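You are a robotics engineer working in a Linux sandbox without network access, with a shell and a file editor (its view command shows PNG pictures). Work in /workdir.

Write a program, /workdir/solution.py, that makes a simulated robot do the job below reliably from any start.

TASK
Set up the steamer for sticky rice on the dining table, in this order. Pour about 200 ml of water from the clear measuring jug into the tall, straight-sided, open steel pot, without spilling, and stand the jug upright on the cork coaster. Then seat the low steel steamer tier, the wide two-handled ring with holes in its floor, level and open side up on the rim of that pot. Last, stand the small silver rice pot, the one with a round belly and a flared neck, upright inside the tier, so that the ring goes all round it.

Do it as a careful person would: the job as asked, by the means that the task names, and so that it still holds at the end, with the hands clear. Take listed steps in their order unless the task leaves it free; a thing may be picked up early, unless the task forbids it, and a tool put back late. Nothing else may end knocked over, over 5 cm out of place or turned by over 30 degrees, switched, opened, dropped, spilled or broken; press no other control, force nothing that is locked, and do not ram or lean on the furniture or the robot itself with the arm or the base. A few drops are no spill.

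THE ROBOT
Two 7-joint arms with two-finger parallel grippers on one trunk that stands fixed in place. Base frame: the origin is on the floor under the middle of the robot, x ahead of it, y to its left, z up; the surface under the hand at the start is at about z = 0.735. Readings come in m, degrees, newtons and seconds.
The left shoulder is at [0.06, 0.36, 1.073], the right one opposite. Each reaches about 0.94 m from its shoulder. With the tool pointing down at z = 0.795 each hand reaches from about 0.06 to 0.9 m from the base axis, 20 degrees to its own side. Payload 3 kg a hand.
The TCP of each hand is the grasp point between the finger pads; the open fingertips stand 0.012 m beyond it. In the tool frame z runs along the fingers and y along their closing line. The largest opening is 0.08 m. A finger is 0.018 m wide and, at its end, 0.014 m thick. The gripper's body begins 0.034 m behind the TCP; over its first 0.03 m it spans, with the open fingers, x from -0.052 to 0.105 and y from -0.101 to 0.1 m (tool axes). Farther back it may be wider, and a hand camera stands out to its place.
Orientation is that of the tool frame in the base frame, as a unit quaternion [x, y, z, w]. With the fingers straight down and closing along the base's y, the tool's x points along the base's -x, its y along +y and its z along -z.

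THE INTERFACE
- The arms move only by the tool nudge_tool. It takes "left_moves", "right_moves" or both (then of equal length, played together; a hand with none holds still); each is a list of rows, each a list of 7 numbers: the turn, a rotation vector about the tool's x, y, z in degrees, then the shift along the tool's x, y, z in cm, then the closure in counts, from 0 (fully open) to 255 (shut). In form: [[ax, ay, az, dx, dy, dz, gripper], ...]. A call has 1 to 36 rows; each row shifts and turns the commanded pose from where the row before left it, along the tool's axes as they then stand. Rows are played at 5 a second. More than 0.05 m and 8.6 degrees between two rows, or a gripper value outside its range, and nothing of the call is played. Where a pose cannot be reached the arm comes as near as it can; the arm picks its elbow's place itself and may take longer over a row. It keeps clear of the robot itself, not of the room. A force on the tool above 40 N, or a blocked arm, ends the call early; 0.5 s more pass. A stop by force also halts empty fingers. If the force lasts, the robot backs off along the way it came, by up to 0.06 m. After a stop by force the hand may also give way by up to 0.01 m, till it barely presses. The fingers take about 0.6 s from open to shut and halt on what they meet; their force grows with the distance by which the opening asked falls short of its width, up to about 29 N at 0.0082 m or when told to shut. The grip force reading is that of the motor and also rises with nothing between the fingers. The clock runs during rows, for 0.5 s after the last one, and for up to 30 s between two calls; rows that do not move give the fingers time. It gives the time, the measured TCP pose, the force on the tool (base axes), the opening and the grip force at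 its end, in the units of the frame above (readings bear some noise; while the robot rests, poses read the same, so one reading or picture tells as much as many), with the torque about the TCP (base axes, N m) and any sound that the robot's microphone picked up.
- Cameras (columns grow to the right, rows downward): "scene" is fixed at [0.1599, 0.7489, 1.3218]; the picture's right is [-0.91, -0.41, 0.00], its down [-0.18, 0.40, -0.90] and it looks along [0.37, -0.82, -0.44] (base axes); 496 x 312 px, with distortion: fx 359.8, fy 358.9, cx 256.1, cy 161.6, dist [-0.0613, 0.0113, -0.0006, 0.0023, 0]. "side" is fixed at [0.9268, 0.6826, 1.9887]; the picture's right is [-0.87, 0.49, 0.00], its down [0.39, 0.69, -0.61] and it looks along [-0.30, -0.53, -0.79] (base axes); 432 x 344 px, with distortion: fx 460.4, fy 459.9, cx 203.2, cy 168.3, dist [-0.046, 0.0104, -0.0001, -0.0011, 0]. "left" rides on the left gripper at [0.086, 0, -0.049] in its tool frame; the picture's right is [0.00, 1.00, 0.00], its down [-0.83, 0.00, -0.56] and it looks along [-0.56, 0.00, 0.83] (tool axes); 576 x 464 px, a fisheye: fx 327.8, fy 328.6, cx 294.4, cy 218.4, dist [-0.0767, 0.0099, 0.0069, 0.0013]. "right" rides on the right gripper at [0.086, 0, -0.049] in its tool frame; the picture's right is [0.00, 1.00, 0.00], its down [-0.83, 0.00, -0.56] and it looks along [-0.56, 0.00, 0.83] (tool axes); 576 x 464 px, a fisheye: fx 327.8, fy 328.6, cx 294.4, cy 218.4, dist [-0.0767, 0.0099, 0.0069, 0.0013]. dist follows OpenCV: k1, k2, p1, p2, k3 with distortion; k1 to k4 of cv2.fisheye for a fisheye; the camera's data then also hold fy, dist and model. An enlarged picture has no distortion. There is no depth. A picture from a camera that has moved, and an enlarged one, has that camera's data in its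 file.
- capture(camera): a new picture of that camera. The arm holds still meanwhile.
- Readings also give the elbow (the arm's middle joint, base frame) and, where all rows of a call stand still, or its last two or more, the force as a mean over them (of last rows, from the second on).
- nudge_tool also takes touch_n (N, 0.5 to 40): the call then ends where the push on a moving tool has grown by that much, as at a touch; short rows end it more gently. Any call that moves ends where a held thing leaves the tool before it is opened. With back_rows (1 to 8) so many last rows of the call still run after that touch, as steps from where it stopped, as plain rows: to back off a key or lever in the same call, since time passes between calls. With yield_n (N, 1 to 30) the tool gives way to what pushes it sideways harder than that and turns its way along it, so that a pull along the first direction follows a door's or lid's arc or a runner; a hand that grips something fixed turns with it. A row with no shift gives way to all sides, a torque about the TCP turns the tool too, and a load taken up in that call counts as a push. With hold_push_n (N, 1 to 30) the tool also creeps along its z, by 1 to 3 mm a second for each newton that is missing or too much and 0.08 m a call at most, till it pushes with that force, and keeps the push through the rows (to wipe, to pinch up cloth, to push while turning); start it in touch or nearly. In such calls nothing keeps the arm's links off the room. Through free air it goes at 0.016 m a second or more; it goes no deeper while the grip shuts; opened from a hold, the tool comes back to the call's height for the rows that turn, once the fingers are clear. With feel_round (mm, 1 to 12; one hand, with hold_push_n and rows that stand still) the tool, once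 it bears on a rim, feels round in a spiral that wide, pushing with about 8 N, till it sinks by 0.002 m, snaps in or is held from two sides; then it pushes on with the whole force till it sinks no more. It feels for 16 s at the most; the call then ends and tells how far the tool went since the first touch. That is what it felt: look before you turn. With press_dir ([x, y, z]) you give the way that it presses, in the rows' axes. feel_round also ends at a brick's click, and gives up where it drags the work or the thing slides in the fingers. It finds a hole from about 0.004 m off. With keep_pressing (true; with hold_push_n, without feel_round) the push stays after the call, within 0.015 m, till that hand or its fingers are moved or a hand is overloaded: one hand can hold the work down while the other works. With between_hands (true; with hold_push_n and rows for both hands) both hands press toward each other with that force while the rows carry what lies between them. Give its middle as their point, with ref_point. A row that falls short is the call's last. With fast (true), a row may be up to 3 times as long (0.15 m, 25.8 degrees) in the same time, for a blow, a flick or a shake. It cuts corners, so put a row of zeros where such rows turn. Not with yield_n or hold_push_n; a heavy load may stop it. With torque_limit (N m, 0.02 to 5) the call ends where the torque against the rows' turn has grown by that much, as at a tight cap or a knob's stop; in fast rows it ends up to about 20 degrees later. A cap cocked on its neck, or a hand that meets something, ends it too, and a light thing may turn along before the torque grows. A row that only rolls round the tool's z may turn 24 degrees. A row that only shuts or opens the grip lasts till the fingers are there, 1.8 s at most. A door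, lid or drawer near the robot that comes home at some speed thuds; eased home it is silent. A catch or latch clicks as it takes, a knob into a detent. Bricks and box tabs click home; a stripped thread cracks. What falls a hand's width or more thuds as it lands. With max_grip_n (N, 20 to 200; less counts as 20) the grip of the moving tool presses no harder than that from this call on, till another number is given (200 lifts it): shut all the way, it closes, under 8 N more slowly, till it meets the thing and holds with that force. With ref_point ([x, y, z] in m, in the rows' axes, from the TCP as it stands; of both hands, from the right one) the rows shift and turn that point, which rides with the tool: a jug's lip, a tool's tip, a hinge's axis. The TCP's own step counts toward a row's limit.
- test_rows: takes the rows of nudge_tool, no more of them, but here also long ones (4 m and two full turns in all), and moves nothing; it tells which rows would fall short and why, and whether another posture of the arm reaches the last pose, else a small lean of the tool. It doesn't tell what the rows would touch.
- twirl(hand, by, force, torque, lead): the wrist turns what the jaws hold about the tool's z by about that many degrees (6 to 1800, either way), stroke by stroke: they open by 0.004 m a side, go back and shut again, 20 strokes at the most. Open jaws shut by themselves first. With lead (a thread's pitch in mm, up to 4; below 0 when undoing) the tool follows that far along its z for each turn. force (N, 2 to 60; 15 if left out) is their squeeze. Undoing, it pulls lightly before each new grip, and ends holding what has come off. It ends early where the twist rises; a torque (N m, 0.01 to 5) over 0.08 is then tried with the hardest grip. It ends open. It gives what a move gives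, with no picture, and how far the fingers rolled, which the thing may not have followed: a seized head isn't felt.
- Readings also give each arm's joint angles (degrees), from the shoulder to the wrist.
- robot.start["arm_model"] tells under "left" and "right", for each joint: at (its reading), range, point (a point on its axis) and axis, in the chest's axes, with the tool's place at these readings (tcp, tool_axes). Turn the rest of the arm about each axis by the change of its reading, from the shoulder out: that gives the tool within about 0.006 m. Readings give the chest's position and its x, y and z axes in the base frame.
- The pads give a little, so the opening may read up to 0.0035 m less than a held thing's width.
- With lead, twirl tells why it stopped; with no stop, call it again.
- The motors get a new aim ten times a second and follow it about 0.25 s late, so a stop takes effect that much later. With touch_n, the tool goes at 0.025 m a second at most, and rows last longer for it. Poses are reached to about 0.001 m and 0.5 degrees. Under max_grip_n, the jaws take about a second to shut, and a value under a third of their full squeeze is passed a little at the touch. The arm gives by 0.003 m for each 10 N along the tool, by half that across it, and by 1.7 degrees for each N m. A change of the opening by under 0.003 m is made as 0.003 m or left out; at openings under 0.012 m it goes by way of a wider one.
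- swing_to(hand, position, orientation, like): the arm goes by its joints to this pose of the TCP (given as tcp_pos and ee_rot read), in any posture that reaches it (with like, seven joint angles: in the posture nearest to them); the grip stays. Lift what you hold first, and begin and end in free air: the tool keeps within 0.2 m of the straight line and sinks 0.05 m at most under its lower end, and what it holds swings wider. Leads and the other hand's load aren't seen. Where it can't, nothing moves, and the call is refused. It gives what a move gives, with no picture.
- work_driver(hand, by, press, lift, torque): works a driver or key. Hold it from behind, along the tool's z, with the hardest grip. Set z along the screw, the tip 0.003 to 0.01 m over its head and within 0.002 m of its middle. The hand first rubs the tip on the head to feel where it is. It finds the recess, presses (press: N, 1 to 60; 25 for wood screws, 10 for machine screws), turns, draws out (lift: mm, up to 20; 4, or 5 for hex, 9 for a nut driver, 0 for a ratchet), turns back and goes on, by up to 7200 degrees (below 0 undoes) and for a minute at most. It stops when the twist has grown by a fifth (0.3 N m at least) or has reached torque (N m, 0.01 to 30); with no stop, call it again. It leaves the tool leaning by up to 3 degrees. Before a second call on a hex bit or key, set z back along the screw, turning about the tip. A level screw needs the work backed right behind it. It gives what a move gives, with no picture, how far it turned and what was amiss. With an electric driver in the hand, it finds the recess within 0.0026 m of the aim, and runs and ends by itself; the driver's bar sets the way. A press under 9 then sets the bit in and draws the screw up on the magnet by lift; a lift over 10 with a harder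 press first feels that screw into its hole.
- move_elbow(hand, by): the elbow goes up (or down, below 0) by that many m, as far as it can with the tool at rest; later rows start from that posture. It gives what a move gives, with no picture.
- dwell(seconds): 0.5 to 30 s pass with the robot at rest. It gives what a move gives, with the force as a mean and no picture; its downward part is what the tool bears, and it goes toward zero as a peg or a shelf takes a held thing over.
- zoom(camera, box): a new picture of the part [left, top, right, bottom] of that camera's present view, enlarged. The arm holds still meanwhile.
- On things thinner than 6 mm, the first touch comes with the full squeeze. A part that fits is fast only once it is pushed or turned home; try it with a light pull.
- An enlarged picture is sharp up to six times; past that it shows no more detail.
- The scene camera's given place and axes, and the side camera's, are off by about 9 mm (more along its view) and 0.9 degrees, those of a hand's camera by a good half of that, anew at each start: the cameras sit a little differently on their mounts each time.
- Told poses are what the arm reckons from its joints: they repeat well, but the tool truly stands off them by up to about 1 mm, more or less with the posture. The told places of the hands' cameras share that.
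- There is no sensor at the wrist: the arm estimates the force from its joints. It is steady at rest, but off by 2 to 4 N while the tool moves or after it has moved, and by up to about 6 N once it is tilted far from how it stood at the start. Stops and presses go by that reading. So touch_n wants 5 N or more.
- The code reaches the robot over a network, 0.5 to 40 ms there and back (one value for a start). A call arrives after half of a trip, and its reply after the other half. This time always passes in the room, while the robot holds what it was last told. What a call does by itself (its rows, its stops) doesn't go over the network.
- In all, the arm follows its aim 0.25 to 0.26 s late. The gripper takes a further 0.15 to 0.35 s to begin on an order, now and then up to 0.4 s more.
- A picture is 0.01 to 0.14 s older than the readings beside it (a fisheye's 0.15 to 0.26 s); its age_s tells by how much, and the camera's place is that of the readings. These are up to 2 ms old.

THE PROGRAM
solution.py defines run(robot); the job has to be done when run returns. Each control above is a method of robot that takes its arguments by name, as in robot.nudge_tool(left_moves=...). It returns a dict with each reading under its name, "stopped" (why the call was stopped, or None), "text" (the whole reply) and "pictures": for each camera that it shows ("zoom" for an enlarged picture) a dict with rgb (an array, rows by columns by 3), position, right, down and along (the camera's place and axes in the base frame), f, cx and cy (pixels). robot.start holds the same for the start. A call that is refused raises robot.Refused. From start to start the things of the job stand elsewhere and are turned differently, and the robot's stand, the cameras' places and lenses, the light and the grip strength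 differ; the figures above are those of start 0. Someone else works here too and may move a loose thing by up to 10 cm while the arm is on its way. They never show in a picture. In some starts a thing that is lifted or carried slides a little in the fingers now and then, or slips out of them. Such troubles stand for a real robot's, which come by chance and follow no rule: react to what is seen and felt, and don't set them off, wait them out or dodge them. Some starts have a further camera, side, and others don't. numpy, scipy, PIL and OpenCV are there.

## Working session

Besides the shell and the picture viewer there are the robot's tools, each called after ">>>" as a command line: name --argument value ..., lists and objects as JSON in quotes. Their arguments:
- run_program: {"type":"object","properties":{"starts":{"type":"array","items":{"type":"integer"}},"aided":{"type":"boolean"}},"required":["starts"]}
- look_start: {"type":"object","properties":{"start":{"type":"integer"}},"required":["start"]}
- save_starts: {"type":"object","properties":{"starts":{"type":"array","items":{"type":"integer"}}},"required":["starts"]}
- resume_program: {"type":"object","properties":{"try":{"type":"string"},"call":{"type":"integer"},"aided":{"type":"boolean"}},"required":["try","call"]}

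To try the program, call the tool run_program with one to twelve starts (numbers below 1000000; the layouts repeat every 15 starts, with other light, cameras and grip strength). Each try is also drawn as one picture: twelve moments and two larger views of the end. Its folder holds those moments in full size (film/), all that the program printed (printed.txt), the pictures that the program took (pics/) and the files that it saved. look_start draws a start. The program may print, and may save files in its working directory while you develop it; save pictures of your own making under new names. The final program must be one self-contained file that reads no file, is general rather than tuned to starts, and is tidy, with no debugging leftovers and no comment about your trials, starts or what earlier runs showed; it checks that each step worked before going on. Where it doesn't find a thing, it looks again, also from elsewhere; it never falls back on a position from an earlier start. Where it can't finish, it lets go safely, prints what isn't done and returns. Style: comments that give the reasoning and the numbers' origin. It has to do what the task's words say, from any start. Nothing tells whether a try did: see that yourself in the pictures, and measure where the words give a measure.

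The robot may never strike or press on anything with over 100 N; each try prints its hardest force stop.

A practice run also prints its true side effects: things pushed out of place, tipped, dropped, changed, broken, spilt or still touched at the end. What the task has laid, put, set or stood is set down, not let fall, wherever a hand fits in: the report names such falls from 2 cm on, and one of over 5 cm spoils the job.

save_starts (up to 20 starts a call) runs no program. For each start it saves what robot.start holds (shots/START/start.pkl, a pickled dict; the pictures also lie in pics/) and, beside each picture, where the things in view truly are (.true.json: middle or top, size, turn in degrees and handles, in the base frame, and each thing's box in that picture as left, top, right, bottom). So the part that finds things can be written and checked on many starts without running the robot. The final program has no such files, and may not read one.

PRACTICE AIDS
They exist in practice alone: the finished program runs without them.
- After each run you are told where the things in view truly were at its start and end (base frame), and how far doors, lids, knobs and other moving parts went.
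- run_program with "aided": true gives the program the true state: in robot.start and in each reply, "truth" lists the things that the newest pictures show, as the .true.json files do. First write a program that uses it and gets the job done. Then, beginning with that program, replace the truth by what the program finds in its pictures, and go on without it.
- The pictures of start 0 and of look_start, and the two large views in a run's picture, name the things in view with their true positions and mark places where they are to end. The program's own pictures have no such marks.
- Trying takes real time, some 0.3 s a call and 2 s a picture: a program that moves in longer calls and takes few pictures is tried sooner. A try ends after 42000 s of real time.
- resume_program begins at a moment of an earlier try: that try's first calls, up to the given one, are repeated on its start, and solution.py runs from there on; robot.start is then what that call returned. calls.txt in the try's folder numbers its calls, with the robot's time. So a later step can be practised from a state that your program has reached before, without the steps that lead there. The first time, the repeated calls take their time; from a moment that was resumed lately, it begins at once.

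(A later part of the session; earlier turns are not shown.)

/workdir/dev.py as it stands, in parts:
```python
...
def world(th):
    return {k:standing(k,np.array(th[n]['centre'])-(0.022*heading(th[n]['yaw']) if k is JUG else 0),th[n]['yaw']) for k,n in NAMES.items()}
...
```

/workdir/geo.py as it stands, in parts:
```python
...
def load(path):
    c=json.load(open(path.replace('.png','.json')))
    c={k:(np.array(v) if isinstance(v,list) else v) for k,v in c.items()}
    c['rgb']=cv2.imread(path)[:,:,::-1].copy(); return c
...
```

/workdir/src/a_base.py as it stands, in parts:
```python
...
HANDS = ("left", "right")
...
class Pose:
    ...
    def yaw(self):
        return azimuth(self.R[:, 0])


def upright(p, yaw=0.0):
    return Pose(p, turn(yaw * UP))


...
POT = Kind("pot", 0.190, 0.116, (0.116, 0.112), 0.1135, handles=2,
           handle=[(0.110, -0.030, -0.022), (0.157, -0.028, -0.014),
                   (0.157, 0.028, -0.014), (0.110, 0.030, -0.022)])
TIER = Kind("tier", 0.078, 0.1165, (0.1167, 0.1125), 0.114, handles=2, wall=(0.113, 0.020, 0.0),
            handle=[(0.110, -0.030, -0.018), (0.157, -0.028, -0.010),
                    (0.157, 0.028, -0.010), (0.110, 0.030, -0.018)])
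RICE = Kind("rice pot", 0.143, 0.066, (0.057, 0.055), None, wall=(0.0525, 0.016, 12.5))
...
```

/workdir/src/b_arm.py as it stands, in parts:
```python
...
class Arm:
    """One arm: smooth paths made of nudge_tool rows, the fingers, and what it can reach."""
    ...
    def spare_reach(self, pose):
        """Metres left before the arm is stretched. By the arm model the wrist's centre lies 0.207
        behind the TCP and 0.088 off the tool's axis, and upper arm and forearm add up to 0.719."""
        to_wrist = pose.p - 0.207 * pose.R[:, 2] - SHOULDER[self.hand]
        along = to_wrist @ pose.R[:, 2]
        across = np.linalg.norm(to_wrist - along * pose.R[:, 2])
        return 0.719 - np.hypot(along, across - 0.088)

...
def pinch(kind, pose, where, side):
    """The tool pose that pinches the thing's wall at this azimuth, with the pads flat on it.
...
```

```bash
cd /workdir; cat src/b_arm.py src/c_see.py
```

```text
# ----------------------------------------------------------------------------------------------
# Moving an arm
# ----------------------------------------------------------------------------------------------
def tool_pose(p, yaw=0.0, lean=(0.0, 0.0, 0.0)):
    """The tool pointing down, turned by yaw, then leant by a level rotation vector."""
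    return Pose(p, turn(lean) @ turn(yaw * UP) @ TOOL_DOWN)


def camera_pose(eye, yaw, pitch):
    """The tool pose that puts its camera at eye, facing yaw, pitch degrees up from straight down."""
    pose = tool_pose(eye, yaw, (CAMERA_PITCH - pitch) * heading(yaw + 90.0))
    return pose.moved(-pose.R @ CAMERA_ON_TOOL)


class Arm:
    """One arm: smooth paths made of nudge_tool rows, the fingers, and what it can reach."""

    def __init__(self, robot, hand):
        self.robot, self.hand = robot, hand
        self.reading = robot.start
        self.grip = OPEN

    def read(self, name):
        return self.reading[f"{self.hand}_{name}"]

    def pose(self):
        return Pose(self.read("tcp_pos"), Rotation.from_quat(self.read("ee_rot")).as_matrix())

    def coordinates(self, pose):
        """Place, lean and yaw; the yaw is unwrapped so that paths never cross the wrist's stop."""
        z = -pose.R[:, 2]
        axis = np.cross(UP, z)
        lean = axis * np.degrees(np.arctan2(np.linalg.norm(axis), z[2])) / (np.linalg.norm(axis) + 1e-12)
        yaw = azimuth((turn(-lean) @ pose.R @ TOOL_DOWN)[:, 0])
        middle = self.middle_yaw(pose.p)
        return np.array([*pose.p, *lean, middle + wrap(yaw - middle)])

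    def middle_yaw(self, p):
        """The yaw at which the last joint (-209 to 119 degrees) is in the middle of its range."""
        return azimuth(p - SHOULDER[self.hand]) - 45.0 * SIDE[self.hand]

    def twist(self, pose):
        """Degrees from that middle; the joint has 164."""
        return abs(self.coordinates(pose)[6] - self.middle_yaw(pose.p))

    def spare_reach(self, pose):
        """Metres left before the arm is stretched. By the arm model the wrist's centre lies 0.207
        behind the TCP and 0.088 off the tool's axis, and upper arm and forearm add up to 0.719."""
        to_wrist = pose.p - 0.207 * pose.R[:, 2] - SHOULDER[self.hand]
        along = to_wrist @ pose.R[:, 2]
        across = np.linalg.norm(to_wrist - along * pose.R[:, 2])
        return 0.719 - np.hypot(along, across - 0.088)

    def rows(self, start, poses):
        rows = []
        for pose in poses:
            step = start.inverse() @ pose
            rotation = Rotation.from_matrix(step.R).as_rotvec(degrees=True)
            rows.append([*map(float, rotation), *map(float, 100 * step.p), self.grip])
            start = pose
        return rows

    def sample(self, path, speed, turn_speed, ramp=0.6):
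        """The path as poses one row apart, grouped in calls that each ease in and out."""
        knots = np.array([self.coordinates(pose) for pose in [self.pose(), *path]])
        step = np.diff(knots, axis=0)
        turned = np.linalg.norm(step[:, 3:6], axis=1) + np.abs(step[:, 6])
        lasts = np.maximum(np.linalg.norm(step[:, :3], axis=1) / speed, turned / turn_speed)
        times = np.concatenate([[0], np.cumsum(lasts + 1e-6)])
        count = int(times[-1] / (MAX_ROWS * ROW_S - ramp - 3 * ROW_S)) + 1
        span = times[-1] / count
        n = int(np.ceil((span + ramp) / ROW_S))
        t = (np.arange(n) + 0.5) * ROW_S
        pace = np.minimum(1, np.minimum(t, n * ROW_S - t) / ramp)
        share = np.cumsum(pace) / pace.sum()
        calls = [np.stack([np.interp(span * (k + share), times, c) for c in knots.T], 1)
                 for k in range(count)]
        return [[tool_pose(c[:3], c[6], c[3:6]) for c in call] for call in calls]

    def play(self, rows, **options):
        self.reading = self.robot.nudge_tool(**{f"{self.hand}_moves": rows}, **options)
        return self.reading["stopped"]

    def go(self, *path, speed=0.2, turn_speed=38.0, **options):
        """Follow the path; return why it was stopped, or None."""
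        for poses in self.sample(path, speed, turn_speed):
            stopped = self.play(self.rows(self.pose(), poses), **options)
            if stopped:
                return stopped
        return None

    def miss(self, goal):
        """How far the tool is from the goal, a degree counting as 2 mm."""
        error = self.pose().inverse() @ goal
        angle = np.degrees(Rotation.from_matrix(error.R).magnitude())
        return max(np.linalg.norm(error.p), 0.002 * angle)

    def move(self, *path, **options):
        """Follow the path to its end, or fail."""
        stopped = self.go(*path, **options)
        if not stopped and self.miss(path[-1]) > 0.004:
            stopped = self.go(path[-1], speed=0.05, turn_speed=15.0)
        if stopped or self.miss(path[-1]) > 0.01:
            raise Failure(f"the {self.hand} arm did not get there ({stopped or 'out of reach'})")

    def can_follow(self, *path):
        """Ask the robot whether the arm could follow this path from where it stands."""
        knots = [self.coordinates(pose) for pose in [self.pose(), *path]]
        poses = []
        for a, b in zip(knots, knots[1:]):      # in turns of under 60 degrees, to keep their sense
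            n = int(np.abs(b - a)[3:].max() / 60) + 1
            poses += [tool_pose(c[:3], c[6], c[3:6]) for c in np.linspace(a, b, n + 1)[1:]]
        reply = self.robot.test_rows(**{f"{self.hand}_moves": self.rows(self.pose(), poses)})
        return "would fall short" not in reply["text"]

    def set_grip(self, counts):
        self.grip = counts
        self.play([[0, 0, 0, 0, 0, 0, counts]] * 3)

    def rest(self, seconds):
        self.reading = self.robot.dwell(seconds=seconds)


def pinch(kind, pose, where, side):
    """The tool pose that pinches the thing's wall at this azimuth, with the pads flat on it.
    side says whether the thing's middle lies toward the tool's +y or -y."""
    radius, depth, flare = kind.wall
    out = heading(where)
    return tool_pose(pose.p + radius * out - depth * UP, where + 90.0 * side, flare * np.cross(UP, out))


# ----------------------------------------------------------------------------------------------
# Pictures from the hands' cameras
# ----------------------------------------------------------------------------------------------
GRID_STEP = 0.002                               # about one pixel from the survey's height
GRID = np.dstack(np.meshgrid(np.arange(0.2, 1.05, GRID_STEP), np.arange(-0.7, 0.7, GRID_STEP), [0.0]))


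def edge_field(rgb, blur, faint):
    """Per pixel, the edge's direction as a doubled-angle vector whose length levels off at 1 for
    slopes well over faint (grey levels a pixel): so a glass edge can count like the bold cloth."""
    smooth = cv2.GaussianBlur(rgb, (0, 0), 0.7)
    gx = cv2.Scharr(smooth, -1, 1, 0, scale=1 / 32)
    gy = cv2.Scharr(smooth, -1, 0, 1, scale=1 / 32)
    xx, yy, xy = (gx * gx).mean(2), (gy * gy).mean(2), (gx * gy).mean(2)
    edges = np.dstack([xx - yy, 2 * xy]) / (xx + yy + faint ** 2)[..., None]
    return cv2.GaussianBlur(edges, (0, 0), blur) if blur else edges


class View:
    """A picture with its camera. mount is the camera's true frame within the told one."""

    def __init__(self, picture, mount=Pose((0, 0, 0))):
        self.rgb = picture["rgb"].astype(np.float32)
        axes = np.stack([picture["right"], picture["down"], picture["along"]], 1)
        self.told = Pose(picture["position"], Rotation.from_matrix(axes).as_matrix())
        self.camera = self.told @ mount
        self.focal = np.array([picture["f"], picture.get("fy", picture["f"])])
        self.middle = np.array([picture["cx"], picture["cy"]])
        self.fisheye = picture["dist"] if picture.get("model") == "fisheye" else None
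        self.edge_maps = {}

    def project(self, points):
        """Pixels of the points, and which of them the picture shows."""
        local = (points - self.camera.p) @ self.camera.R
        flat, depth = local[..., :2], local[..., 2]
        if self.fisheye is None:
            flat = flat / np.maximum(depth, 1e-3)[..., None]
        else:
            off = np.hypot(flat[..., 0], flat[..., 1]) + 1e-9
            angle = np.arctan2(off, depth)
            bent = angle * np.polyval([*self.fisheye[::-1], 1.0], angle ** 2)
            flat = flat * (bent / off)[..., None]
        pixels = flat * self.focal + self.middle
        rows, columns = self.rgb.shape[:2]
        seen = (pixels > 2).all(-1) & (pixels < [columns - 3, rows - 3]).all(-1)
        # The gripper's body hides all beyond 30 degrees down the picture; the lens ends at 58.
        seen &= (local[..., 1] < 0.58 * depth) & (depth > 0.53 * np.linalg.norm(local, axis=-1))
        return pixels, seen

    def sample(self, image, pixels):
        """Values of an image of this picture's size at these pixels, interpolated."""
        rows, columns = image.shape[:2]
        u = np.clip(pixels[..., 0], 0, columns - 1.001)
        v = np.clip(pixels[..., 1], 0, rows - 1.001)
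        i, j = v.astype(int), u.astype(int)
        a, b = (v - i)[..., None], (u - j)[..., None]
        return ((1 - a) * ((1 - b) * image[i, j] + b * image[i, j + 1])
                + a * ((1 - b) * image[i + 1, j] + b * image[i + 1, j + 1]))

    def edge_map(self, blur, faint):
        if (blur, faint) not in self.edge_maps:
            self.edge_maps[blur, faint] = edge_field(self.rgb, blur, faint)
        return self.edge_maps[blur, faint]

    def plan_view(self, z):
        """The picture redrawn on the table's grid, as if all it shows lay at height z."""
        pixels, seen = self.project(GRID + z * UP)
        return cv2.remap(self.rgb, pixels.astype(np.float32), None, cv2.INTER_LINEAR), seen

    def edge_match(self, points, tangents, blur, faint):
        """For points of a curve: 1 where an edge runs along it, -1 across it, 0 if none or unseen."""
        pixels, seen = self.project(points)
        way = self.project(points + 1e-3 * tangents)[0] - pixels
        du, dv = way[..., 0], way[..., 1]
        edges = self.sample(self.edge_map(blur, faint), pixels)
        match = (edges[..., 0] * (dv * dv - du * du) - edges[..., 1] * 2 * du * dv) / (du * du + dv * dv + 1e-12)
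        return match * seen, seen

    def cloth_corners(self):
        """Where the cloth's checks meet, on the table as this view puts it."""
        colour, seen = self.plan_view(TABLE_Z)
        seen &= np.linalg.norm(GRID + TABLE_Z * UP - self.camera.p, axis=2) < 0.75   # farther off they smear
        grey = colour[..., 1] / (colour[..., 0] + 10)                    # white 0.95, red 0.2
        smooth = cv2.GaussianBlur(grey, (0, 0), 3)
        saddle = cv2.Sobel(smooth, -1, 1, 1) ** 2 - cv2.Sobel(smooth, -1, 2, 0) * cv2.Sobel(smooth, -1, 0, 2)
        peaks = (saddle == cv2.dilate(saddle, np.ones((15, 15)))) & (saddle > 2e-3)
        peaks &= cv2.erode(seen.astype(np.uint8), np.ones((21, 21)), borderValue=0) > 0
        found = np.argwhere(peaks)[:, None, ::-1].astype(np.float32)
        if not len(found):
            return np.zeros((0, 3))
        found = cv2.cornerSubPix(grey, np.ascontiguousarray(found), (5, 5), (-1, -1),
                                 (cv2.TERM_CRITERIA_COUNT, 10, 0))[:, 0]
        # A true crossing looks the same when turned half round; the edge of a thing doesn't.
        patches = [cv2.getRectSubPix(grey, (15, 15), tuple(map(float, c))) for c in found]
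        true = [np.corrcoef(p.ravel(), p[::-1, ::-1].ravel())[0, 1] > 0.95 for p in patches]
        return GRID[0, 0] + TABLE_Z * UP + GRID_STEP * np.pad(found[true], ((0, 0), (0, 1)))


def calibrate(views):
    """Find how each hand's camera really sits (off by some 5 mm and 0.5 degrees): the mounts
    under which all views agree on where the cloth's corners are. views: (hand, View) pairs."""
    corners = [view.cloth_corners() for _, view in views]
    which = np.concatenate([[k] * len(c) for k, c in enumerate(corners)]).astype(int)
    rays = [(c - view.told.p) @ view.told.R for c, (_, view) in zip(corners, views)]

    def mounts(x):
        return {hand: Pose(0.005 * m[:3], turn(0.5 * m[3:])) for hand, m in zip(HANDS, x.reshape(2, 6))}

    def on_table(x):
        mount, places = mounts(x), []
        for ray, (hand, view) in zip(rays, views):
            camera = view.told @ mount[hand]
            way = ray @ camera.R.T
            places.append(camera.p[:2] + way[:, :2] * (TABLE_Z - camera.p[2]) / way[:, 2:])
        return np.vstack(places)

    def errors(x, i, j):
        places = on_table(x)
        return np.concatenate([(places[i] - places[j]).ravel() / 0.001, x])

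    x = np.zeros(12)
    for gate in (0.025, 0.005):                 # first under half a check, then tight
        places = on_table(x)
        close = np.linalg.norm(places[:, None] - places, axis=2) < gate
        i, j = np.nonzero(close & (which[:, None] < which))
        x = least_squares(errors, x, args=(i, j), loss="soft_l1").x
    return mounts(x), len(i), np.median(np.abs(errors(x, i, j))), x
```

```bash
cd /workdir; cat src/c_shape.py; cat dev.py; cat ex6.py
```

```text
# ----------------------------------------------------------------------------------------------
# Finding the things: their known outlines are laid over the pictures' edges
# ----------------------------------------------------------------------------------------------
AROUND = np.arange(0.0, 360.0, 4.0)
FAINT = {JUG: 2.5, POT: 10.0, TIER: 6.0, RICE: 8.0, COASTER: 6.0}    # slope of each one's usual edge


def circle(radius, z=0.0):
    return radius * heading(AROUND) + z * UP, heading(AROUND + 90.0)


def body_edges(kind, eye):
    """Points and tangents, in the thing's frame, of the edges that a camera at eye sees."""
    parts = [circle(radius) for radius in kind.rim]
    if kind.foot:
        points, tangents = circle(kind.foot, -kind.height)
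        facing = ((eye - points) * heading(AROUND)).sum(1) > 0
        parts.append((points[facing], tangents[facing]))
    if kind is JUG and np.hypot(*eye[:2]) > 1.5 * kind.radius:
        # Glass shows best where it is seen edge on: along the two lines of its silhouette.
        share = np.linspace(0.05, 0.95, 20)[:, None]
        radius = kind.radius + share * (kind.foot - kind.radius)
        local = eye + share * kind.height * UP
        taper = (kind.radius - kind.foot) / kind.height
        spread = np.degrees(np.arccos(np.clip((radius + taper * local[:, 2:]) / np.hypot(*eye[:2]), -1, 1)))
        for sign in (-1, 1):
            points = radius * heading(azimuth(eye) + sign * spread[:, 0]) - share * kind.height * UP
            parts.append((points, np.tile(UP, (len(points), 1))))
    return np.vstack([p for p, _ in parts]), np.vstack([t for _, t in parts])


def handle_edges(kind, eye):
    """The same for the two sides of each 9 mm bar of its handles."""
    points = np.vstack(kind.bars)
    tangents = np.vstack([np.tile(bar[-1] - bar[0], (len(bar), 1)) for bar in kind.bars])
    across = np.cross(tangents, points - eye)
    across *= 0.0045 / np.linalg.norm(across, axis=1, keepdims=True)
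    tangents /= np.linalg.norm(tangents, axis=1, keepdims=True)
    return np.vstack([points + across, points - across]), np.vstack([tangents, tangents])


def agreement(kind, pose, views, edges=body_edges, blur=0.0):
    """How well the pictures bear out the thing at this pose: about 0 by chance, 1 at best."""
    total, count = 0.0, 0.0
    for view in views:
        points, tangents = edges(kind, pose.inverse().apply(view.camera.p))
        match, seen = view.edge_match(pose.apply(points), tangents @ pose.R.T, blur, FAINT[kind])
        total += match.sum()
        count += max(seen.sum(), 0.4 * len(seen))       # a glimpse of a short arc proves little
    return total / count


def best_fit(score, size):
    """The offsets (mm or degrees, from 0) that maximise score(offsets, blur), coarse to fine."""
    x = np.zeros(size)
    for blur, step in ((3.0, 3.0), (1.2, 1.0), (0.0, 0.5)):
        simplex = x + step * np.vstack([np.zeros(size), np.eye(size)])
        x = minimize(lambda y: -score(y, blur), x, method="Nelder-Mead",
                     options={"initial_simplex": simplex, "xatol": 0.05, "fatol": 1e-3}).x
    return x


def fit_standing(kind, pose, views):
    """Slide an upright thing's outline onto the pictures. Returns its pose and the agreement."""
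    def place(x):
        return pose.moved([0.001 * x[0], 0.001 * x[1], 0])
    fitted = place(best_fit(lambda x, blur: agreement(kind, place(x), views, blur=blur), 2))
    return fitted, agreement(kind, fitted, views)


def fit_handles(kind, pose, views):
    """The upright pose turned so that its handles lie where the pictures show them."""
    if not kind.handles:
        return pose
    turned = [upright(pose.p, yaw) for yaw in np.arange(0.0, 360.0 / kind.handles, 2.0)]
    return max(turned, key=lambda candidate: agreement(kind, candidate, views, handle_edges, 0.7))


def ring_map(kind, views, z, radius):
    """For each place on the grid: how well a level ring about it, at height z, follows the
    pictures' edges, times the share of its inside that has the thing's colour."""
    n = int(radius / GRID_STEP) + 3
    u, v = np.meshgrid(np.arange(-n, n + 1), np.arange(-n, n + 1))
    off = np.hypot(u, v) - radius / GRID_STEP
    ring, disc, twice = np.exp(-off ** 2), 1.0 * (off < -2), 2 * np.arctan2(v, u)
    edges = coloured = shown = 0
    for view in views:
        colour, seen = view.plan_view(z)
        red, green, blue = np.moveaxis(colour, 2, 0)
        if kind is COASTER:                     # cork is near (190, 150, 85)
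            right = (green > 0.55 * red) & (green - blue > 0.12 * red)
        else:                                   # steel and water are pale; the red checks' share is 0.25
            right = np.minimum(green, blue) > 0.5 * red
        edges = edges + edge_field(colour, 0, FAINT[kind]) * seen[..., None]
        coloured, shown = coloured + (right & seen), shown + seen

    def mean(image, kernel, weight=1.0):
        return cv2.filter2D(image.astype(np.float32), -1, weight * kernel / kernel.sum())
    follows = mean(edges[..., 0], ring, np.cos(twice)) + mean(edges[..., 1], ring, np.sin(twice))
    share = mean(coloured, disc) / (mean(shown, disc) + 1e-3)
    return follows / (mean(shown, ring) + 0.25 * len(views)) * share ** 2


def search(kind, views, others, near=None, base=TABLE_Z):
    """The best place for a thing that stands at height base: anywhere that the others leave free,
    or within 14 cm of near (things get moved by up to 10). Returns its pose and the agreement."""
    scores = ring_map(kind, views, base + kind.height, kind.rim[0] - 0.001)
    if kind is JUG:                             # the water's edge is plainer than the rim
        levels = np.arange(0.02, 0.09, 0.007)
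        scores += np.max([ring_map(kind, views, base + level, 0.0385) for level in levels], 0)
    for other, pose in others.items():
        room = 0.9 * (other.radius + kind.radius) if COASTER not in (kind, other) else 0
        scores[np.linalg.norm(GRID[..., :2] - pose.p[:2], axis=2) < room] = -1
    if near is not None:
        scores[np.linalg.norm(GRID[..., :2] - near[:2], axis=2) > 0.14] = -1
    place = GRID[np.unravel_index(scores.argmax(), scores.shape)]
    return (*fit_standing(kind, standing(kind, place, base=base), views), scores.max())


import pickle,glob,time,sys
exec(''.join(open(f).read() for f in sorted(glob.glob('/workdir/src/[abc]_*.py'))))
NAMES={JUG:'measuring jug',POT:'steamer pot',TIER:'steamer tier',RICE:'sticky rice pot',COASTER:'cork coaster'}
def world(th):
    return {k:standing(k,np.array(th[n]['centre'])-(0.022*heading(th[n]['yaw']) if k is JUG else 0),th[n]['yaw']) for k,n in NAMES.items()}
def datasets():
    for f in sorted(glob.glob('/workdir/runs/00[89]_*/data.pkl')):
        yield f.split('/')[-2],pickle.load(open(f,'rb'))
np.set_printoptions(precision=1,suppress=True,linewidth=200)
UP=np.array([0,0,1.])
def box(x0,x1,y0,y1,z0,z1,s=0.012):
    g=np.stack(np.meshgrid(*[np.linspace(a,b,int(np.ceil((b-a)/s))+1) for a,b in((x0,x1),(y0,y1),(z0,z1))],indexing='ij'),-1)
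    m=np.ones(g.shape[:3],bool); m[1:-1,1:-1,1:-1]=False
    return g[m]
def tube(r,z0,z1,s=0.012):
    a=np.linspace(0,2*np.pi,int(2*np.pi*r/s),endpoint=False)
    return np.array([[r*np.cos(t),r*np.sin(t),z] for t in a for z in np.linspace(z0,z1,int((z1-z0)/s)+2)])
HAND=np.vstack([box(-.032,.032,-.101,.101,-.11,-.034),box(.03,.105,-.02,.02,-.11,-.03),box(-.055,-.03,-.02,.02,-.075,-.034),tube(.055,-.26,-.11)])
JUG=np.vstack([tube(.043,-.11,0),box(.043,.087,-.005,.005,-.088,-.009)])
def run(robot):
    b=Bot(robot)
    th={t['name']:t for t in robot.start['truth']}
    cams={}
    def zoom(c,P,rad):
        cam=robot.capture(camera=c)['pictures'][c] if c not in cams else cams[c]
        cams[c]=cam
        u,v=project(cam,P)[0]; half=cam['f']*rad/np.linalg.norm(P-cam['position'])
        return robot.zoom(camera=c,box=[int(u-half),int(v-half),int(u+half),int(v+half)])
    j=th['measuring jug']; P=np.array(th['steamer pot']['centre']); P[2]=0.925
    yaw=j['yaw']; hd=Rz(yaw)[:,0]
    ax=np.array(j['centre'])-0.022*hd; ax[2]=0.735
    h='left'; s=-1
    R=Rz(-50)@DOWN; G=ax-s*0.0412*R[:,1]+[0,0,0.098]
    b.grip[h]=120
    b.go('right',[look_pose(np.array([0.45,-0.25,1.15]),P+[0,0,0.0])])
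    b.go(h,[(G+[0,0,0.2],R),(G+[0,0,0.05],R)])
    b.go(h,[(G,R)],step=0.015)
    b.setgrip(h,255)
    jug_t=(JUG@Rz(yaw).T+ax+[0,0,.11]-G)@R
    b.go(h,[(G+[0,0,0.03],R)],step=0.005)
    b.go(h,[(G+[0,0,0.22],R)],step=0.015)
    b.upd(robot.dwell(seconds=2)); robot.capture(camera='left')
    R0=Rz(HEAD)@DOWN
    pt=np.array([-np.sin(np.radians(BETA)),s*np.cos(np.radians(BETA)),0]); lip_t=np.array([0,s*0.0412,-0.012])+0.042*pt
    p=R0@pt; axis=np.cross([0,0,1],p)
    pts=np.vstack([HAND,jug_t])-lip_t
    def pose(t,up=0):
        Q=Rot.from_rotvec(np.radians(t)*axis).as_matrix()@R0
        W=pts@Q.T+AHEAD*p
        near=np.abs(np.hypot(W[:,0],W[:,1])-0.113)<0.016
        z=max(0.012-W[near,2].min(),-0.01)+up
        if not up: print(t,round(z,3),end='; ')
        return P+AHEAD*p+[0,0,z]-Q@lip_t,Q
    a=pose(25,0.05)
    b.go(h,[(a[0]*0.5+0.5*(G+[0,0,0.22]),R0),a],step=0.015,ang=3)
    b.go(h,[pose(30,0.01),pose(35)],step=0.01,ang=2)
    b.go(h,[pose(t) for t in np.arange(38,70,RATE)]+[pose(70)],step=0.03,ang=8)
    zoom('right',P+[0,0,0.02],0.16)
    b.upd(robot.dwell(seconds=1.0))
    zoom('right',P+[0,0,0.02],0.16)
    print(b.last['left_joint angles'])
    b.go(h,[pose(t) for t in (64,56,48,42)],step=0.03,ang=8.5)
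    zoom('right',P+[0,0,0.02],0.16)
    b.upd(robot.dwell(seconds=2.0))
    b.go(h,[pose(25,0.05),(a[0]*0.5+0.5*(G+[0,0,0.22]),R0)],step=0.015,ang=4)
    b.go(h,[(G+[0,0,0.22],R)],step=0.015,ang=4)
    b.upd(robot.dwell(seconds=2)); robot.capture(camera='left')
    b.go(h,[(G+[0,0,0.015],R)],step=0.02)
    b.go(h,[(G+[0,0,-0.003],R)],step=0.003,touch_n=8)
    b.setgrip(h,120)
    b.go(h,[(G+[0,0,0.2],R)],step=0.02)
    robot.capture(camera='left')
```

```bash
cd /workdir; ls runs/007_start0 runs/007_start0/pics runs/007_start9/pics runs/005_start4/pics; cat runs/007_start0/printed.txt | tail -40; cat mont.py geo.py; cat ex7.py; cat t1.py t4.py
```

```text
runs/005_start4/pics:
000_left.json
000_left.png
000_right.json
000_right.png
000_scene.json
000_scene.png
000_side.json
000_side.png
005_left.json
005_left.png
007_left.json
007_left.png
010_left.json
010_left.png
012_left.json
012_left.png
015_left.json
015_left.png
017_left.json
017_left.png
019_left.json
019_left.png
022_left.json
022_left.png
024_left.json
024_left.png
029_left.json
029_left.png
034_left.json
034_left.png
036_left.json
036_left.png
039_left.json
039_left.png
041_left.json
041_left.png
044_left.json
044_left.png
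046_left.json
046_left.png
048_left.json
048_left.png
051_left.json
051_left.png
053_left.json
053_left.png
058_left.json
058_left.png

runs/007_start0:
calls.txt
film
film.png
pics
printed.txt
solution.py

runs/007_start0/pics:
000_left.json
000_left.png
000_right.json
000_right.png
000_scene.json
000_scene.png
000_side.json
000_side.png
010_left.json
010_left.png
016_right.json
016_right.png
017_zoom.json
017_zoom.png
019_zoom.json
019_zoom.png
021_zoom.json
021_zoom.png
028_left.json
028_left.png
035_left.json
035_left.png

runs/007_start9/pics:
000_left.json
000_left.png
000_right.json
000_right.png
000_scene.json
000_scene.png
000_side.json
000_side.png
010_left.json
010_left.png
016_right.json
016_right.png
017_zoom.json
017_zoom.png
019_zoom.json
019_zoom.png
021_zoom.json
021_zoom.png
028_left.json
028_left.png
035_left.json
035_left.png
grip 255 0.003 28.9 None
35 0.062; 38 0.062; 41 0.056; 44 0.05; 47 0.052; 50 0.046; 53 0.04; 56 0.034; 59 0.038; 62 0.033; 65 0.027; 68 0.021; 70 0.017; [39.5, 45.2, -10.0, 73.8, -60.2, 87.9, 29.1]
64 0.029; 56 0.034; 48 0.05; 42 0.054; STOP stopped in row 6 (left hand): the force on the tool changed by as much as was asked; the c
go left [0.5316 0.0445 0.83  ] err mm [ 0.1 -0.1  6.1] deg [-0.15 -0.06 -0.05] F [-0.3, -1.1, -0.3] T [0.02, 0.11, -0.17] J [19.9, 25.4, 13.4, 123.3, -10.5, 32.4, -9.1] t 43.4
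grip 120 0.042 0.1 None
import sys,cv2,numpy as np
def mont(files,out,cols,scale=1):
    ims=[cv2.imread(f) for f in files]
    ims=[cv2.resize(i,None,fx=scale,fy=scale,interpolation=cv2.INTER_CUBIC if scale>1 else cv2.INTER_AREA) for i in ims if i is not None]
    h=max(i.shape[0] for i in ims);w=max(i.shape[1] for i in ims)
    rows=(len(ims)+cols-1)//cols
    M=np.zeros((rows*h,cols*w,3),np.uint8)
    for k,i in enumerate(ims):
        M[k//cols*h:k//cols*h+i.shape[0],k%cols*w:k%cols*w+i.shape[1]]=i
    cv2.imwrite(out,M)
if __name__=='__main__':
    mont(sys.argv[4:],sys.argv[1],int(sys.argv[2]),float(sys.argv[3]))
import json,numpy as np,cv2
from lib0 import *
def load(path):
    c=json.load(open(path.replace('.png','.json')))
    c={k:(np.array(v) if isinstance(v,list) else v) for k,v in c.items()}
    c['rgb']=cv2.imread(path)[:,:,::-1].copy(); return c
def rectify(cam,origin,ex,ey,w,h,res):
    a,b=np.meshgrid((np.arange(w)-w/2)*res,(np.arange(h)-h/2)*res)
    P=np.array(origin)+a[...,None]*np.array(ex)+b[...,None]*np.array(ey)
    uv=project(cam,P.reshape(-1,3)).reshape(h,w,2).astype(np.float32)
    return cv2.remap(cam['rgb'],uv[...,0],uv[...,1],cv2.INTER_CUBIC)
def grid(im,res,step=0.01):
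    im=im.copy(); h,w=im.shape[:2]; n=step/res
    for k in range(-40,41):
        x=int(round(w/2+k*n)); y=int(round(h/2+k*n))
        if 0<=x<w: im[::6,x]=(255,255,0); cv2.putText(im,str(k),(x,12),0,0.4,(0,255,0))
        if 0<=y<h: im[y,::6]=(255,255,0); cv2.putText(im,str(-k),(2,y),0,0.4,(0,255,0))
    return im
def save(p,im): cv2.imwrite(p,im[:,:,::-1])
import pickle
def run(robot):
    arms={h:Arm(robot,h) for h in HANDS}
    th={t['name']:t for t in robot.start['truth']}
    names={JUG:'measuring jug',POT:'steamer pot',TIER:'steamer tier',RICE:'sticky rice pot',COASTER:'cork coaster'}
    W={}
    for k,n in names.items():
        t=th[n]; c=np.array(t['centre'])-(0.022*heading(t['yaw']) if k is JUG else 0)
        W[k]=standing(k,c,t['yaw'])
    D={'truth':th,'start':{h:robot.start['pictures'][h] for h in HANDS}}
    def shot(a,tag,zoom=None):
        a.rest(0.5)
        c=robot.capture(camera=a.hand)['pictures'][a.hand]; c['tcp']=(a.pose().p,a.pose().R); D.setdefault(tag,{})[a.hand]=c
        if zoom is not None:
            P,rad=zoom; u,v=project0(c,P)[0]; half=c['f']*rad/np.linalg.norm(P-c['position'])
            D.setdefault(tag+'_zoom',{})[a.hand]=robot.zoom(camera=a.hand,box=[int(max(0,u-half)),int(max(0,v-half)),int(u+half),int(v+half)])['pictures']['zoom']
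    for h,a in arms.items():
        a.move(tool_pose([0.42,0.45*SIDE[h],1.2],0))
    for h,a in arms.items():
        s=SIDE[h]
        a.move(tool_pose([0.62,0.15*s,1.17],-90*s)); shot(a,'C')
        a.move(tool_pose([0.58,0.12*s,1.17],40*s)); shot(a,'D')
        a.move(camera_pose([0.5,0.17*s,1.22],0,0)); shot(a,'B',(W[JUG].p-0.04*UP,0.11))
        a.move(tool_pose([0.42,0.45*SIDE[h],1.2],0))
    rng=np.random.default_rng(int(1e4*robot.start['left_tcp_pos'][0]))
    for k,h in ((JUG,'left'),(RICE,'left'),(TIER,'right')):
        a=arms[h]
        while True:
            g=pinch(k,W[k],rng.uniform(0,360),rng.choice([-1,1]))
            if a.twist(g)<110 and a.spare_reach(g.moved(0.16*UP))>0.02 and clearance(g.apply(HAND_POINTS),{q:v for q,v in W.items() if q is not k})>0.015: break
        if k is JUG:
            a.move(camera_pose(W[k].p+0.26*UP,0,0)); shot(a,'jugtop',(W[JUG].p,0.1))
        if k is TIER: arms['left'].move(tool_pose([0.42,0.45,1.2],0))
        a.move(g.at_height(1.05)); a.move(g.moved(0.15*UP)); shot(a,k.name+'_hover')
        a.move(g.moved(0.05*UP)); shot(a,k.name+'_near')
        a.move(g.at_height(1.05))
    pickle.dump(D,open('data.pkl','wb'))
from dev import *
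M={}
for n,D in datasets():
    t=time.time()
    views=[(h,View(D[tag][h])) for tag in ('start','C','D','B') for h in HANDS]
    m,N,e,x=calibrate(views); M[n]={h:(m[h].p,m[h].R) for h in HANDS}
    print(n,N,round(e,2),x*np.tile([5,5,5,.5,.5,.5],2),round(time.time()-t,1))
pickle.dump(M,open('mounts.pkl','wb'))
from dev import *
M=pickle.load(open('mounts.pkl','rb'))
for n,D in datasets():
    W=world(D['truth']); t=time.time()
    V=lambda tags:[View(D[tag][h],Pose(*M[n][h])) for tag in tags for h in D[tag]]
    views=V(('start','C','D','B')); F={}; out=[]
    def rep(k,p,a,s,vs):
        e=1000*(p.p-W[k].p); r='%s %+.1f %+.1f a%.2f s%.2f'%(k.name[:3],e[0],e[1],a,s)
        if k.handles: r+=' y%+d'%(wrap((fit_handles(k,p,vs).yaw()-W[k].yaw())*k.handles)/k.handles)
        return r
    for k in (POT,TIER,RICE,COASTER,JUG):
        p,a,s=search(k,views,F); F[k]=p; out.append(rep(k,p,a,s,views))
    print(n[-2:],' | '.join(out),round(time.time()-t)); out=[]
    for k,tag in ((JUG,'jugtop_zoom'),(JUG,'jug_hover'),(JUG,'jug_near'),(TIER,'tier_hover'),(TIER,'tier_near'),(RICE,'rice pot_hover'),(RICE,'rice pot_near')):
        vs=V([tag]); p,a,s=search(k,vs,{q:v for q,v in F.items() if q is not k},F[k].p); out.append(rep(k,p,a,s,vs))
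    print('    ',' | '.join(out))
```

View /workdir/start0/pics/000_side.png

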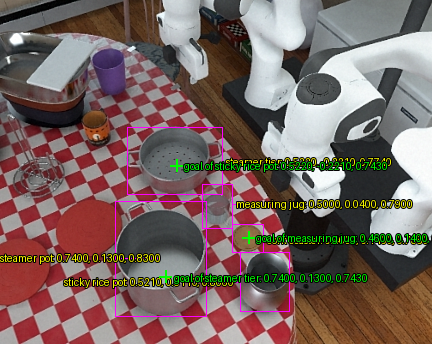

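```bash
cd /workdir; python mont.py v/m.png 2 1.3 runs/007_start0/pics/010_left.png runs/007_start0/pics/028_left.png runs/007_start9/pics/010_left.png runs/007_start9/pics/028_left.png; cat runs/007_start0/calls.txt | head -50; python -c "
import json;print(json.load(open('shots/0/pics/000_left.true.json')) if 0 else '')"; ls shots/0 shots/0/pics; cat shots/0/pics/000_side.true.json | head -c 2500
```

```text
1 2.2 s nudge_tool
2 5.2 s nudge_tool
3 6.6 s nudge_tool
4 8.1 s nudge_tool
5 9.8 s nudge_tool
6 13.0 s nudge_tool
7 15.5 s dwell
8 15.5 s capture
9 20.0 s nudge_tool
10 22.2 s nudge_tool
11 25.1 s nudge_tool
12 25.1 s capture
13 25.2 s zoom
14 26.7 s dwell
15 26.7 s zoom
16 28.1 s nudge_tool
17 28.1 s zoom
18 30.6 s dwell
19 33.9 s nudge_tool
20 36.3 s nudge_tool
21 38.8 s dwell
22 38.8 s capture
23 41.5 s nudge_tool
24 43.4 s nudge_tool
25 44.9 s nudge_tool
26 47.5 s nudge_tool
27 47.5 s capture

shots/0:
pics
start.pkl

shots/0/pics:
000_left.json
000_left.png
000_left.true.json
000_right.json
000_right.png
000_right.true.json
000_scene.json
000_scene.png
000_scene.true.json
000_side.json
000_side.png
000_side.true.json
{"time_s": 0.0, "things": [{"name": "measuring jug", "centre": [0.5, 0.04, 0.79], "size": [0.13, 0.086, 0.11], "yaw": 90.0, "tilt": 0, "foot_top_z": [0.735, 0.845], "handles": [[0.5, 0.097, 0.799]], "box": [202, 184, 232, 228]}, {"name": "steamer pot", "centre": [0.74, 0.13, 0.83], "size": [0.324, 0.232, 0.19], "yaw": 90.0, "tilt": 0, "foot_top_z": [0.735, 0.925], "box": [115, 201, 206, 316]}, {"name": "cork coaster", "centre": [0.46, 0.14, 0.738], "size": [0.094, 0.094, 0.006], "yaw": 90.0, "tilt": 0, "foot_top_z": [0.735, 0.741], "box": [232, 224, 263, 252]}, {"name": "steamer tier", "centre": [0.522, -0.221, 0.774], "size": [0.325, 0.233, 0.078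], "yaw": -22.0, "tilt": 0, "foot_top_z": [0.735, 0.813], "box": [127, 127, 222, 194]}, {"name": "sticky rice pot", "centre": [0.521, 0.311, 0.806], "size": [0.132, 0.126, 0.143], "yaw": -76.0, "tilt": 0, "foot_top_z": [0.735, 0.878], "box": [240, 252, 289, 311]}]}
```

View /workdir/v/m.png

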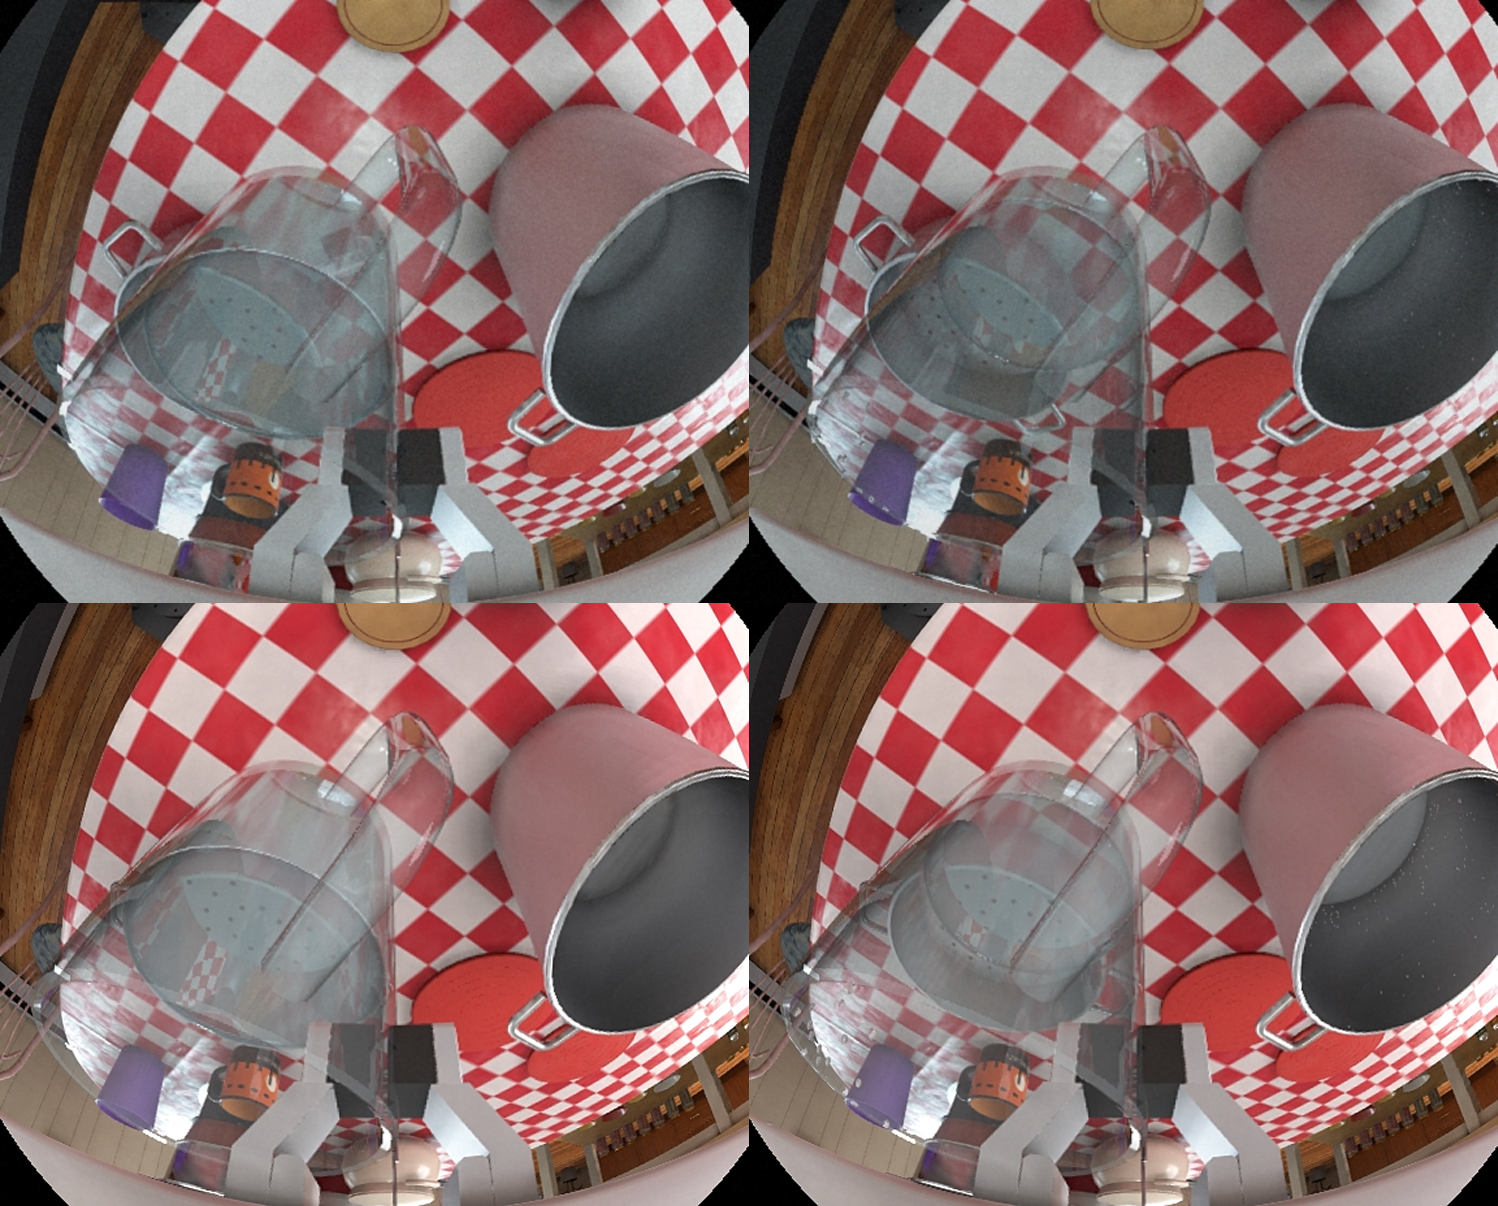

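```bash
cd /workdir; python t1.py | cut -c1-150; cat > t5.py <<'E'
from dev import *
import json
class R: start={}
for s in range(15):
    th={}
    for f in glob.glob(f'shots/{s}/pics/*.true.json'):
        for t in json.load(open(f))['things']: th[t['name']]=t
    W=world(th); out=[]
    for k,z,hands in ((TIER,1.035,HANDS),(RICE,1.17,('left',))):
        for h in hands:
            a=Arm(R,h); P=W[POT].p.copy(); P[2]=z
            best=max(a.spare_reach(pinch(k,upright(P),w,1)) for w in range(0,360,5))
            P=W[k].p.copy(); P[2]=z
            b2=max(a.spare_reach(pinch(k,upright(P),w,1)) for w in range(0,360,5))
            out.append(f'{k.name[:4]} {h} put {best:.3f} pick {b2:.3f}')
    print(s,' '.join(f'{k.name[:3]}({p.p[0]:.2f},{p.p[1]:.2f},{p.yaw():.0f})' for k,p in W.items()),'|',' | '.join(out))
E
python t5.py
```

```text
008_start16 620 0.32 [ 0.8  1.6  7.5  0.1 -0.1  0.7  6.3  6.  -4.6 -0.2  0.1  0.2] 0.6
008_start18 562 0.31 [ 6.8 -3.7 -6.2  0.1 -0.2  0.4  1.3 -5.7  0.2 -0.3 -0.2 -0.7] 0.6
008_start20 795 0.22 [ 0.3  6.2  1.8 -0.2  0.   0.2  6.4 -1.3 -2.2 -0.  -0.3  0.2] 0.5
009_start17 785 0.3 [-0.9  3.6 -6.2  0.5 -0.6 -0.5  0.4  9.9  8.7 -0.4 -0.3  0.4] 0.6
009_start21 714 0.26 [-2.2  1.1  5.4  0.3  0.1 -0.9  2.8 -5.5 10.4 -0.1  0.5  0.6] 0.5
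009_start22 717 0.37 [ 5.   1.6 -0.5  0.4  0.2 -0.3  0.9 -0.8  0.1 -0.3 -0.1  0.1] 0.5
009_start25 706 0.41 [ 2.5  3.2 -1.4 -0.3  0.3 -0.   6.9  2.4  2.5 -0.2  0.2  0.2] 0.7
009_start26 668 0.26 [ 3.7  4.2 -3.5 -0.1  0.4  0.4  5.9  4.3  0.8 -0.1 -0.6  0.1] 0.5
009_start28 514 0.19 [-3.4  1.2 10.8 -0.2 -0.2  0.5  7.8 -0.6 -4.1  0.4 -0.  -0.1] 0.5
009_start29 545 0.24 [-1.6  2.2  4.1 -0.1  0.1 -0.2  3.7 -3.2  0.9  0.2  0.8 -0.1] 0.5
0 jug(0.50,0.02,90) pot(0.74,0.13,90) tie(0.52,-0.22,-22) ric(0.52,0.31,-76) coa(0.46,0.14,90) | tier left put 0.181 pick 0.158 | tier right put 0.065 pick 0.400 | rice left put 0.123 pick 0.334
1 jug(0.53,0.06,95) pot(0.74,0.13,90) tie(0.52,-0.24,8) ric(0.50,0.28,-112) coa(0.40,0.11,-3) | tier left put 0.181 pick 0.146 | tier right put 0.065 pick 0.410 | rice left put 0.123 pick 0.343
2 jug(0.50,0.07,90) pot(0.72,0.20,-95) tie(0.43,-0.20,73) ric(0.49,0.33,177) coa(0.46,0.19,90) | tier left put 0.221 pick 0.228 | tier right put 0.041 pick 0.470 | rice left put 0.160 pick 0.358
3 jug(0.43,-0.03,-15) pot(0.74,0.08,90) tie(0.56,-0.27,90) ric(0.48,0.23,100) coa(0.46,0.09,90) | tier left put 0.164 pick 0.098 | tier right put 0.092 pick 0.378 | rice left put 0.107 pick 0.351
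4 jug(0.50,-0.03,90) pot(0.74,0.08,90) tie(0.57,-0.23,176) ric(0.54,0.21,90) coa(0.46,0.09,90) | tier left put 0.164 pick 0.116 | tier right put 0.092 pick 0.360 | rice left put 0.107 pick 0.304
5 jug(0.43,-0.05,-134) pot(0.74,0.08,90) tie(0.43,-0.40,99) ric(0.51,0.25,108) coa(0.46,0.09,90) | tier left put 0.164 pick 0.054 | tier right put 0.092 pick 0.491 | rice left put 0.107 pick 0.334
6 jug(0.47,-0.06,143) pot(0.74,0.08,90) tie(0.44,-0.34,-107) ric(0.60,0.34,68) coa(0.46,0.09,90) | tier left put 0.164 pick 0.109 | tier right put 0.092 pick 0.485 | rice left put 0.107 pick 0.276
7 jug(0.55,-0.03,90) pot(0.79,0.08,90) tie(0.45,-0.38,86) ric(0.54,0.23,-14) coa(0.51,0.09,90) | tier left put 0.119 pick 0.065 | tier right put 0.051 pick 0.475 | rice left put 0.065 pick 0.308
8 jug(0.50,0.02,90) pot(0.74,0.13,90) tie(0.56,-0.22,90) ric(0.52,0.32,-71) coa(0.48,0.17,180) | tier left put 0.181 pick 0.135 | tier right put 0.065 pick 0.368 | rice left put 0.123 pick 0.334
9 jug(0.55,0.02,90) pot(0.79,0.13,90) tie(0.60,-0.20,-164) ric(0.53,0.28,93) coa(0.51,0.14,90) | tier left put 0.135 pick 0.118 | tier right put 0.025 pick 0.324 | rice left put 0.080 pick 0.324
10 jug(0.51,0.10,-68) pot(0.74,0.13,90) tie(0.43,-0.23,-3) ric(0.54,0.29,7) coa(0.39,-0.01,-98) | tier left put 0.181 pick 0.200 | tier right put 0.065 pick 0.481 | rice left put 0.123 pick 0.322
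11 jug(0.55,0.02,90) pot(0.79,0.13,90) tie(0.53,-0.21,162) ric(0.68,0.39,167) coa(0.51,0.14,90) | tier left put 0.135 pick 0.166 | tier right put 0.025 pick 0.392 | rice left put 0.080 pick 0.205
12 jug(0.40,-0.04,84) pot(0.74,0.13,90) tie(0.43,-0.34,-177) ric(0.54,0.26,90) coa(0.46,0.14,90) | tier left put 0.181 pick 0.105 | tier right put 0.065 pick 0.490 | rice left put 0.123 pick 0.314
13 jug(0.44,0.00,10) pot(0.69,0.13,90) tie(0.55,-0.23,90) ric(0.48,0.33,80) coa(0.41,0.14,90) | tier left put 0.226 pick 0.132 | tier right put 0.103 pick 0.376 | rice left put 0.165 pick 0.363
14 jug(0.44,0.02,-172) pot(0.74,0.13,90) tie(0.54,-0.20,11) ric(0.54,0.26,90) coa(0.46,0.14,90) | tier left put 0.181 pick 0.160 | tier right put 0.065 pick 0.383 | rice left put 0.123 pick 0.314
```

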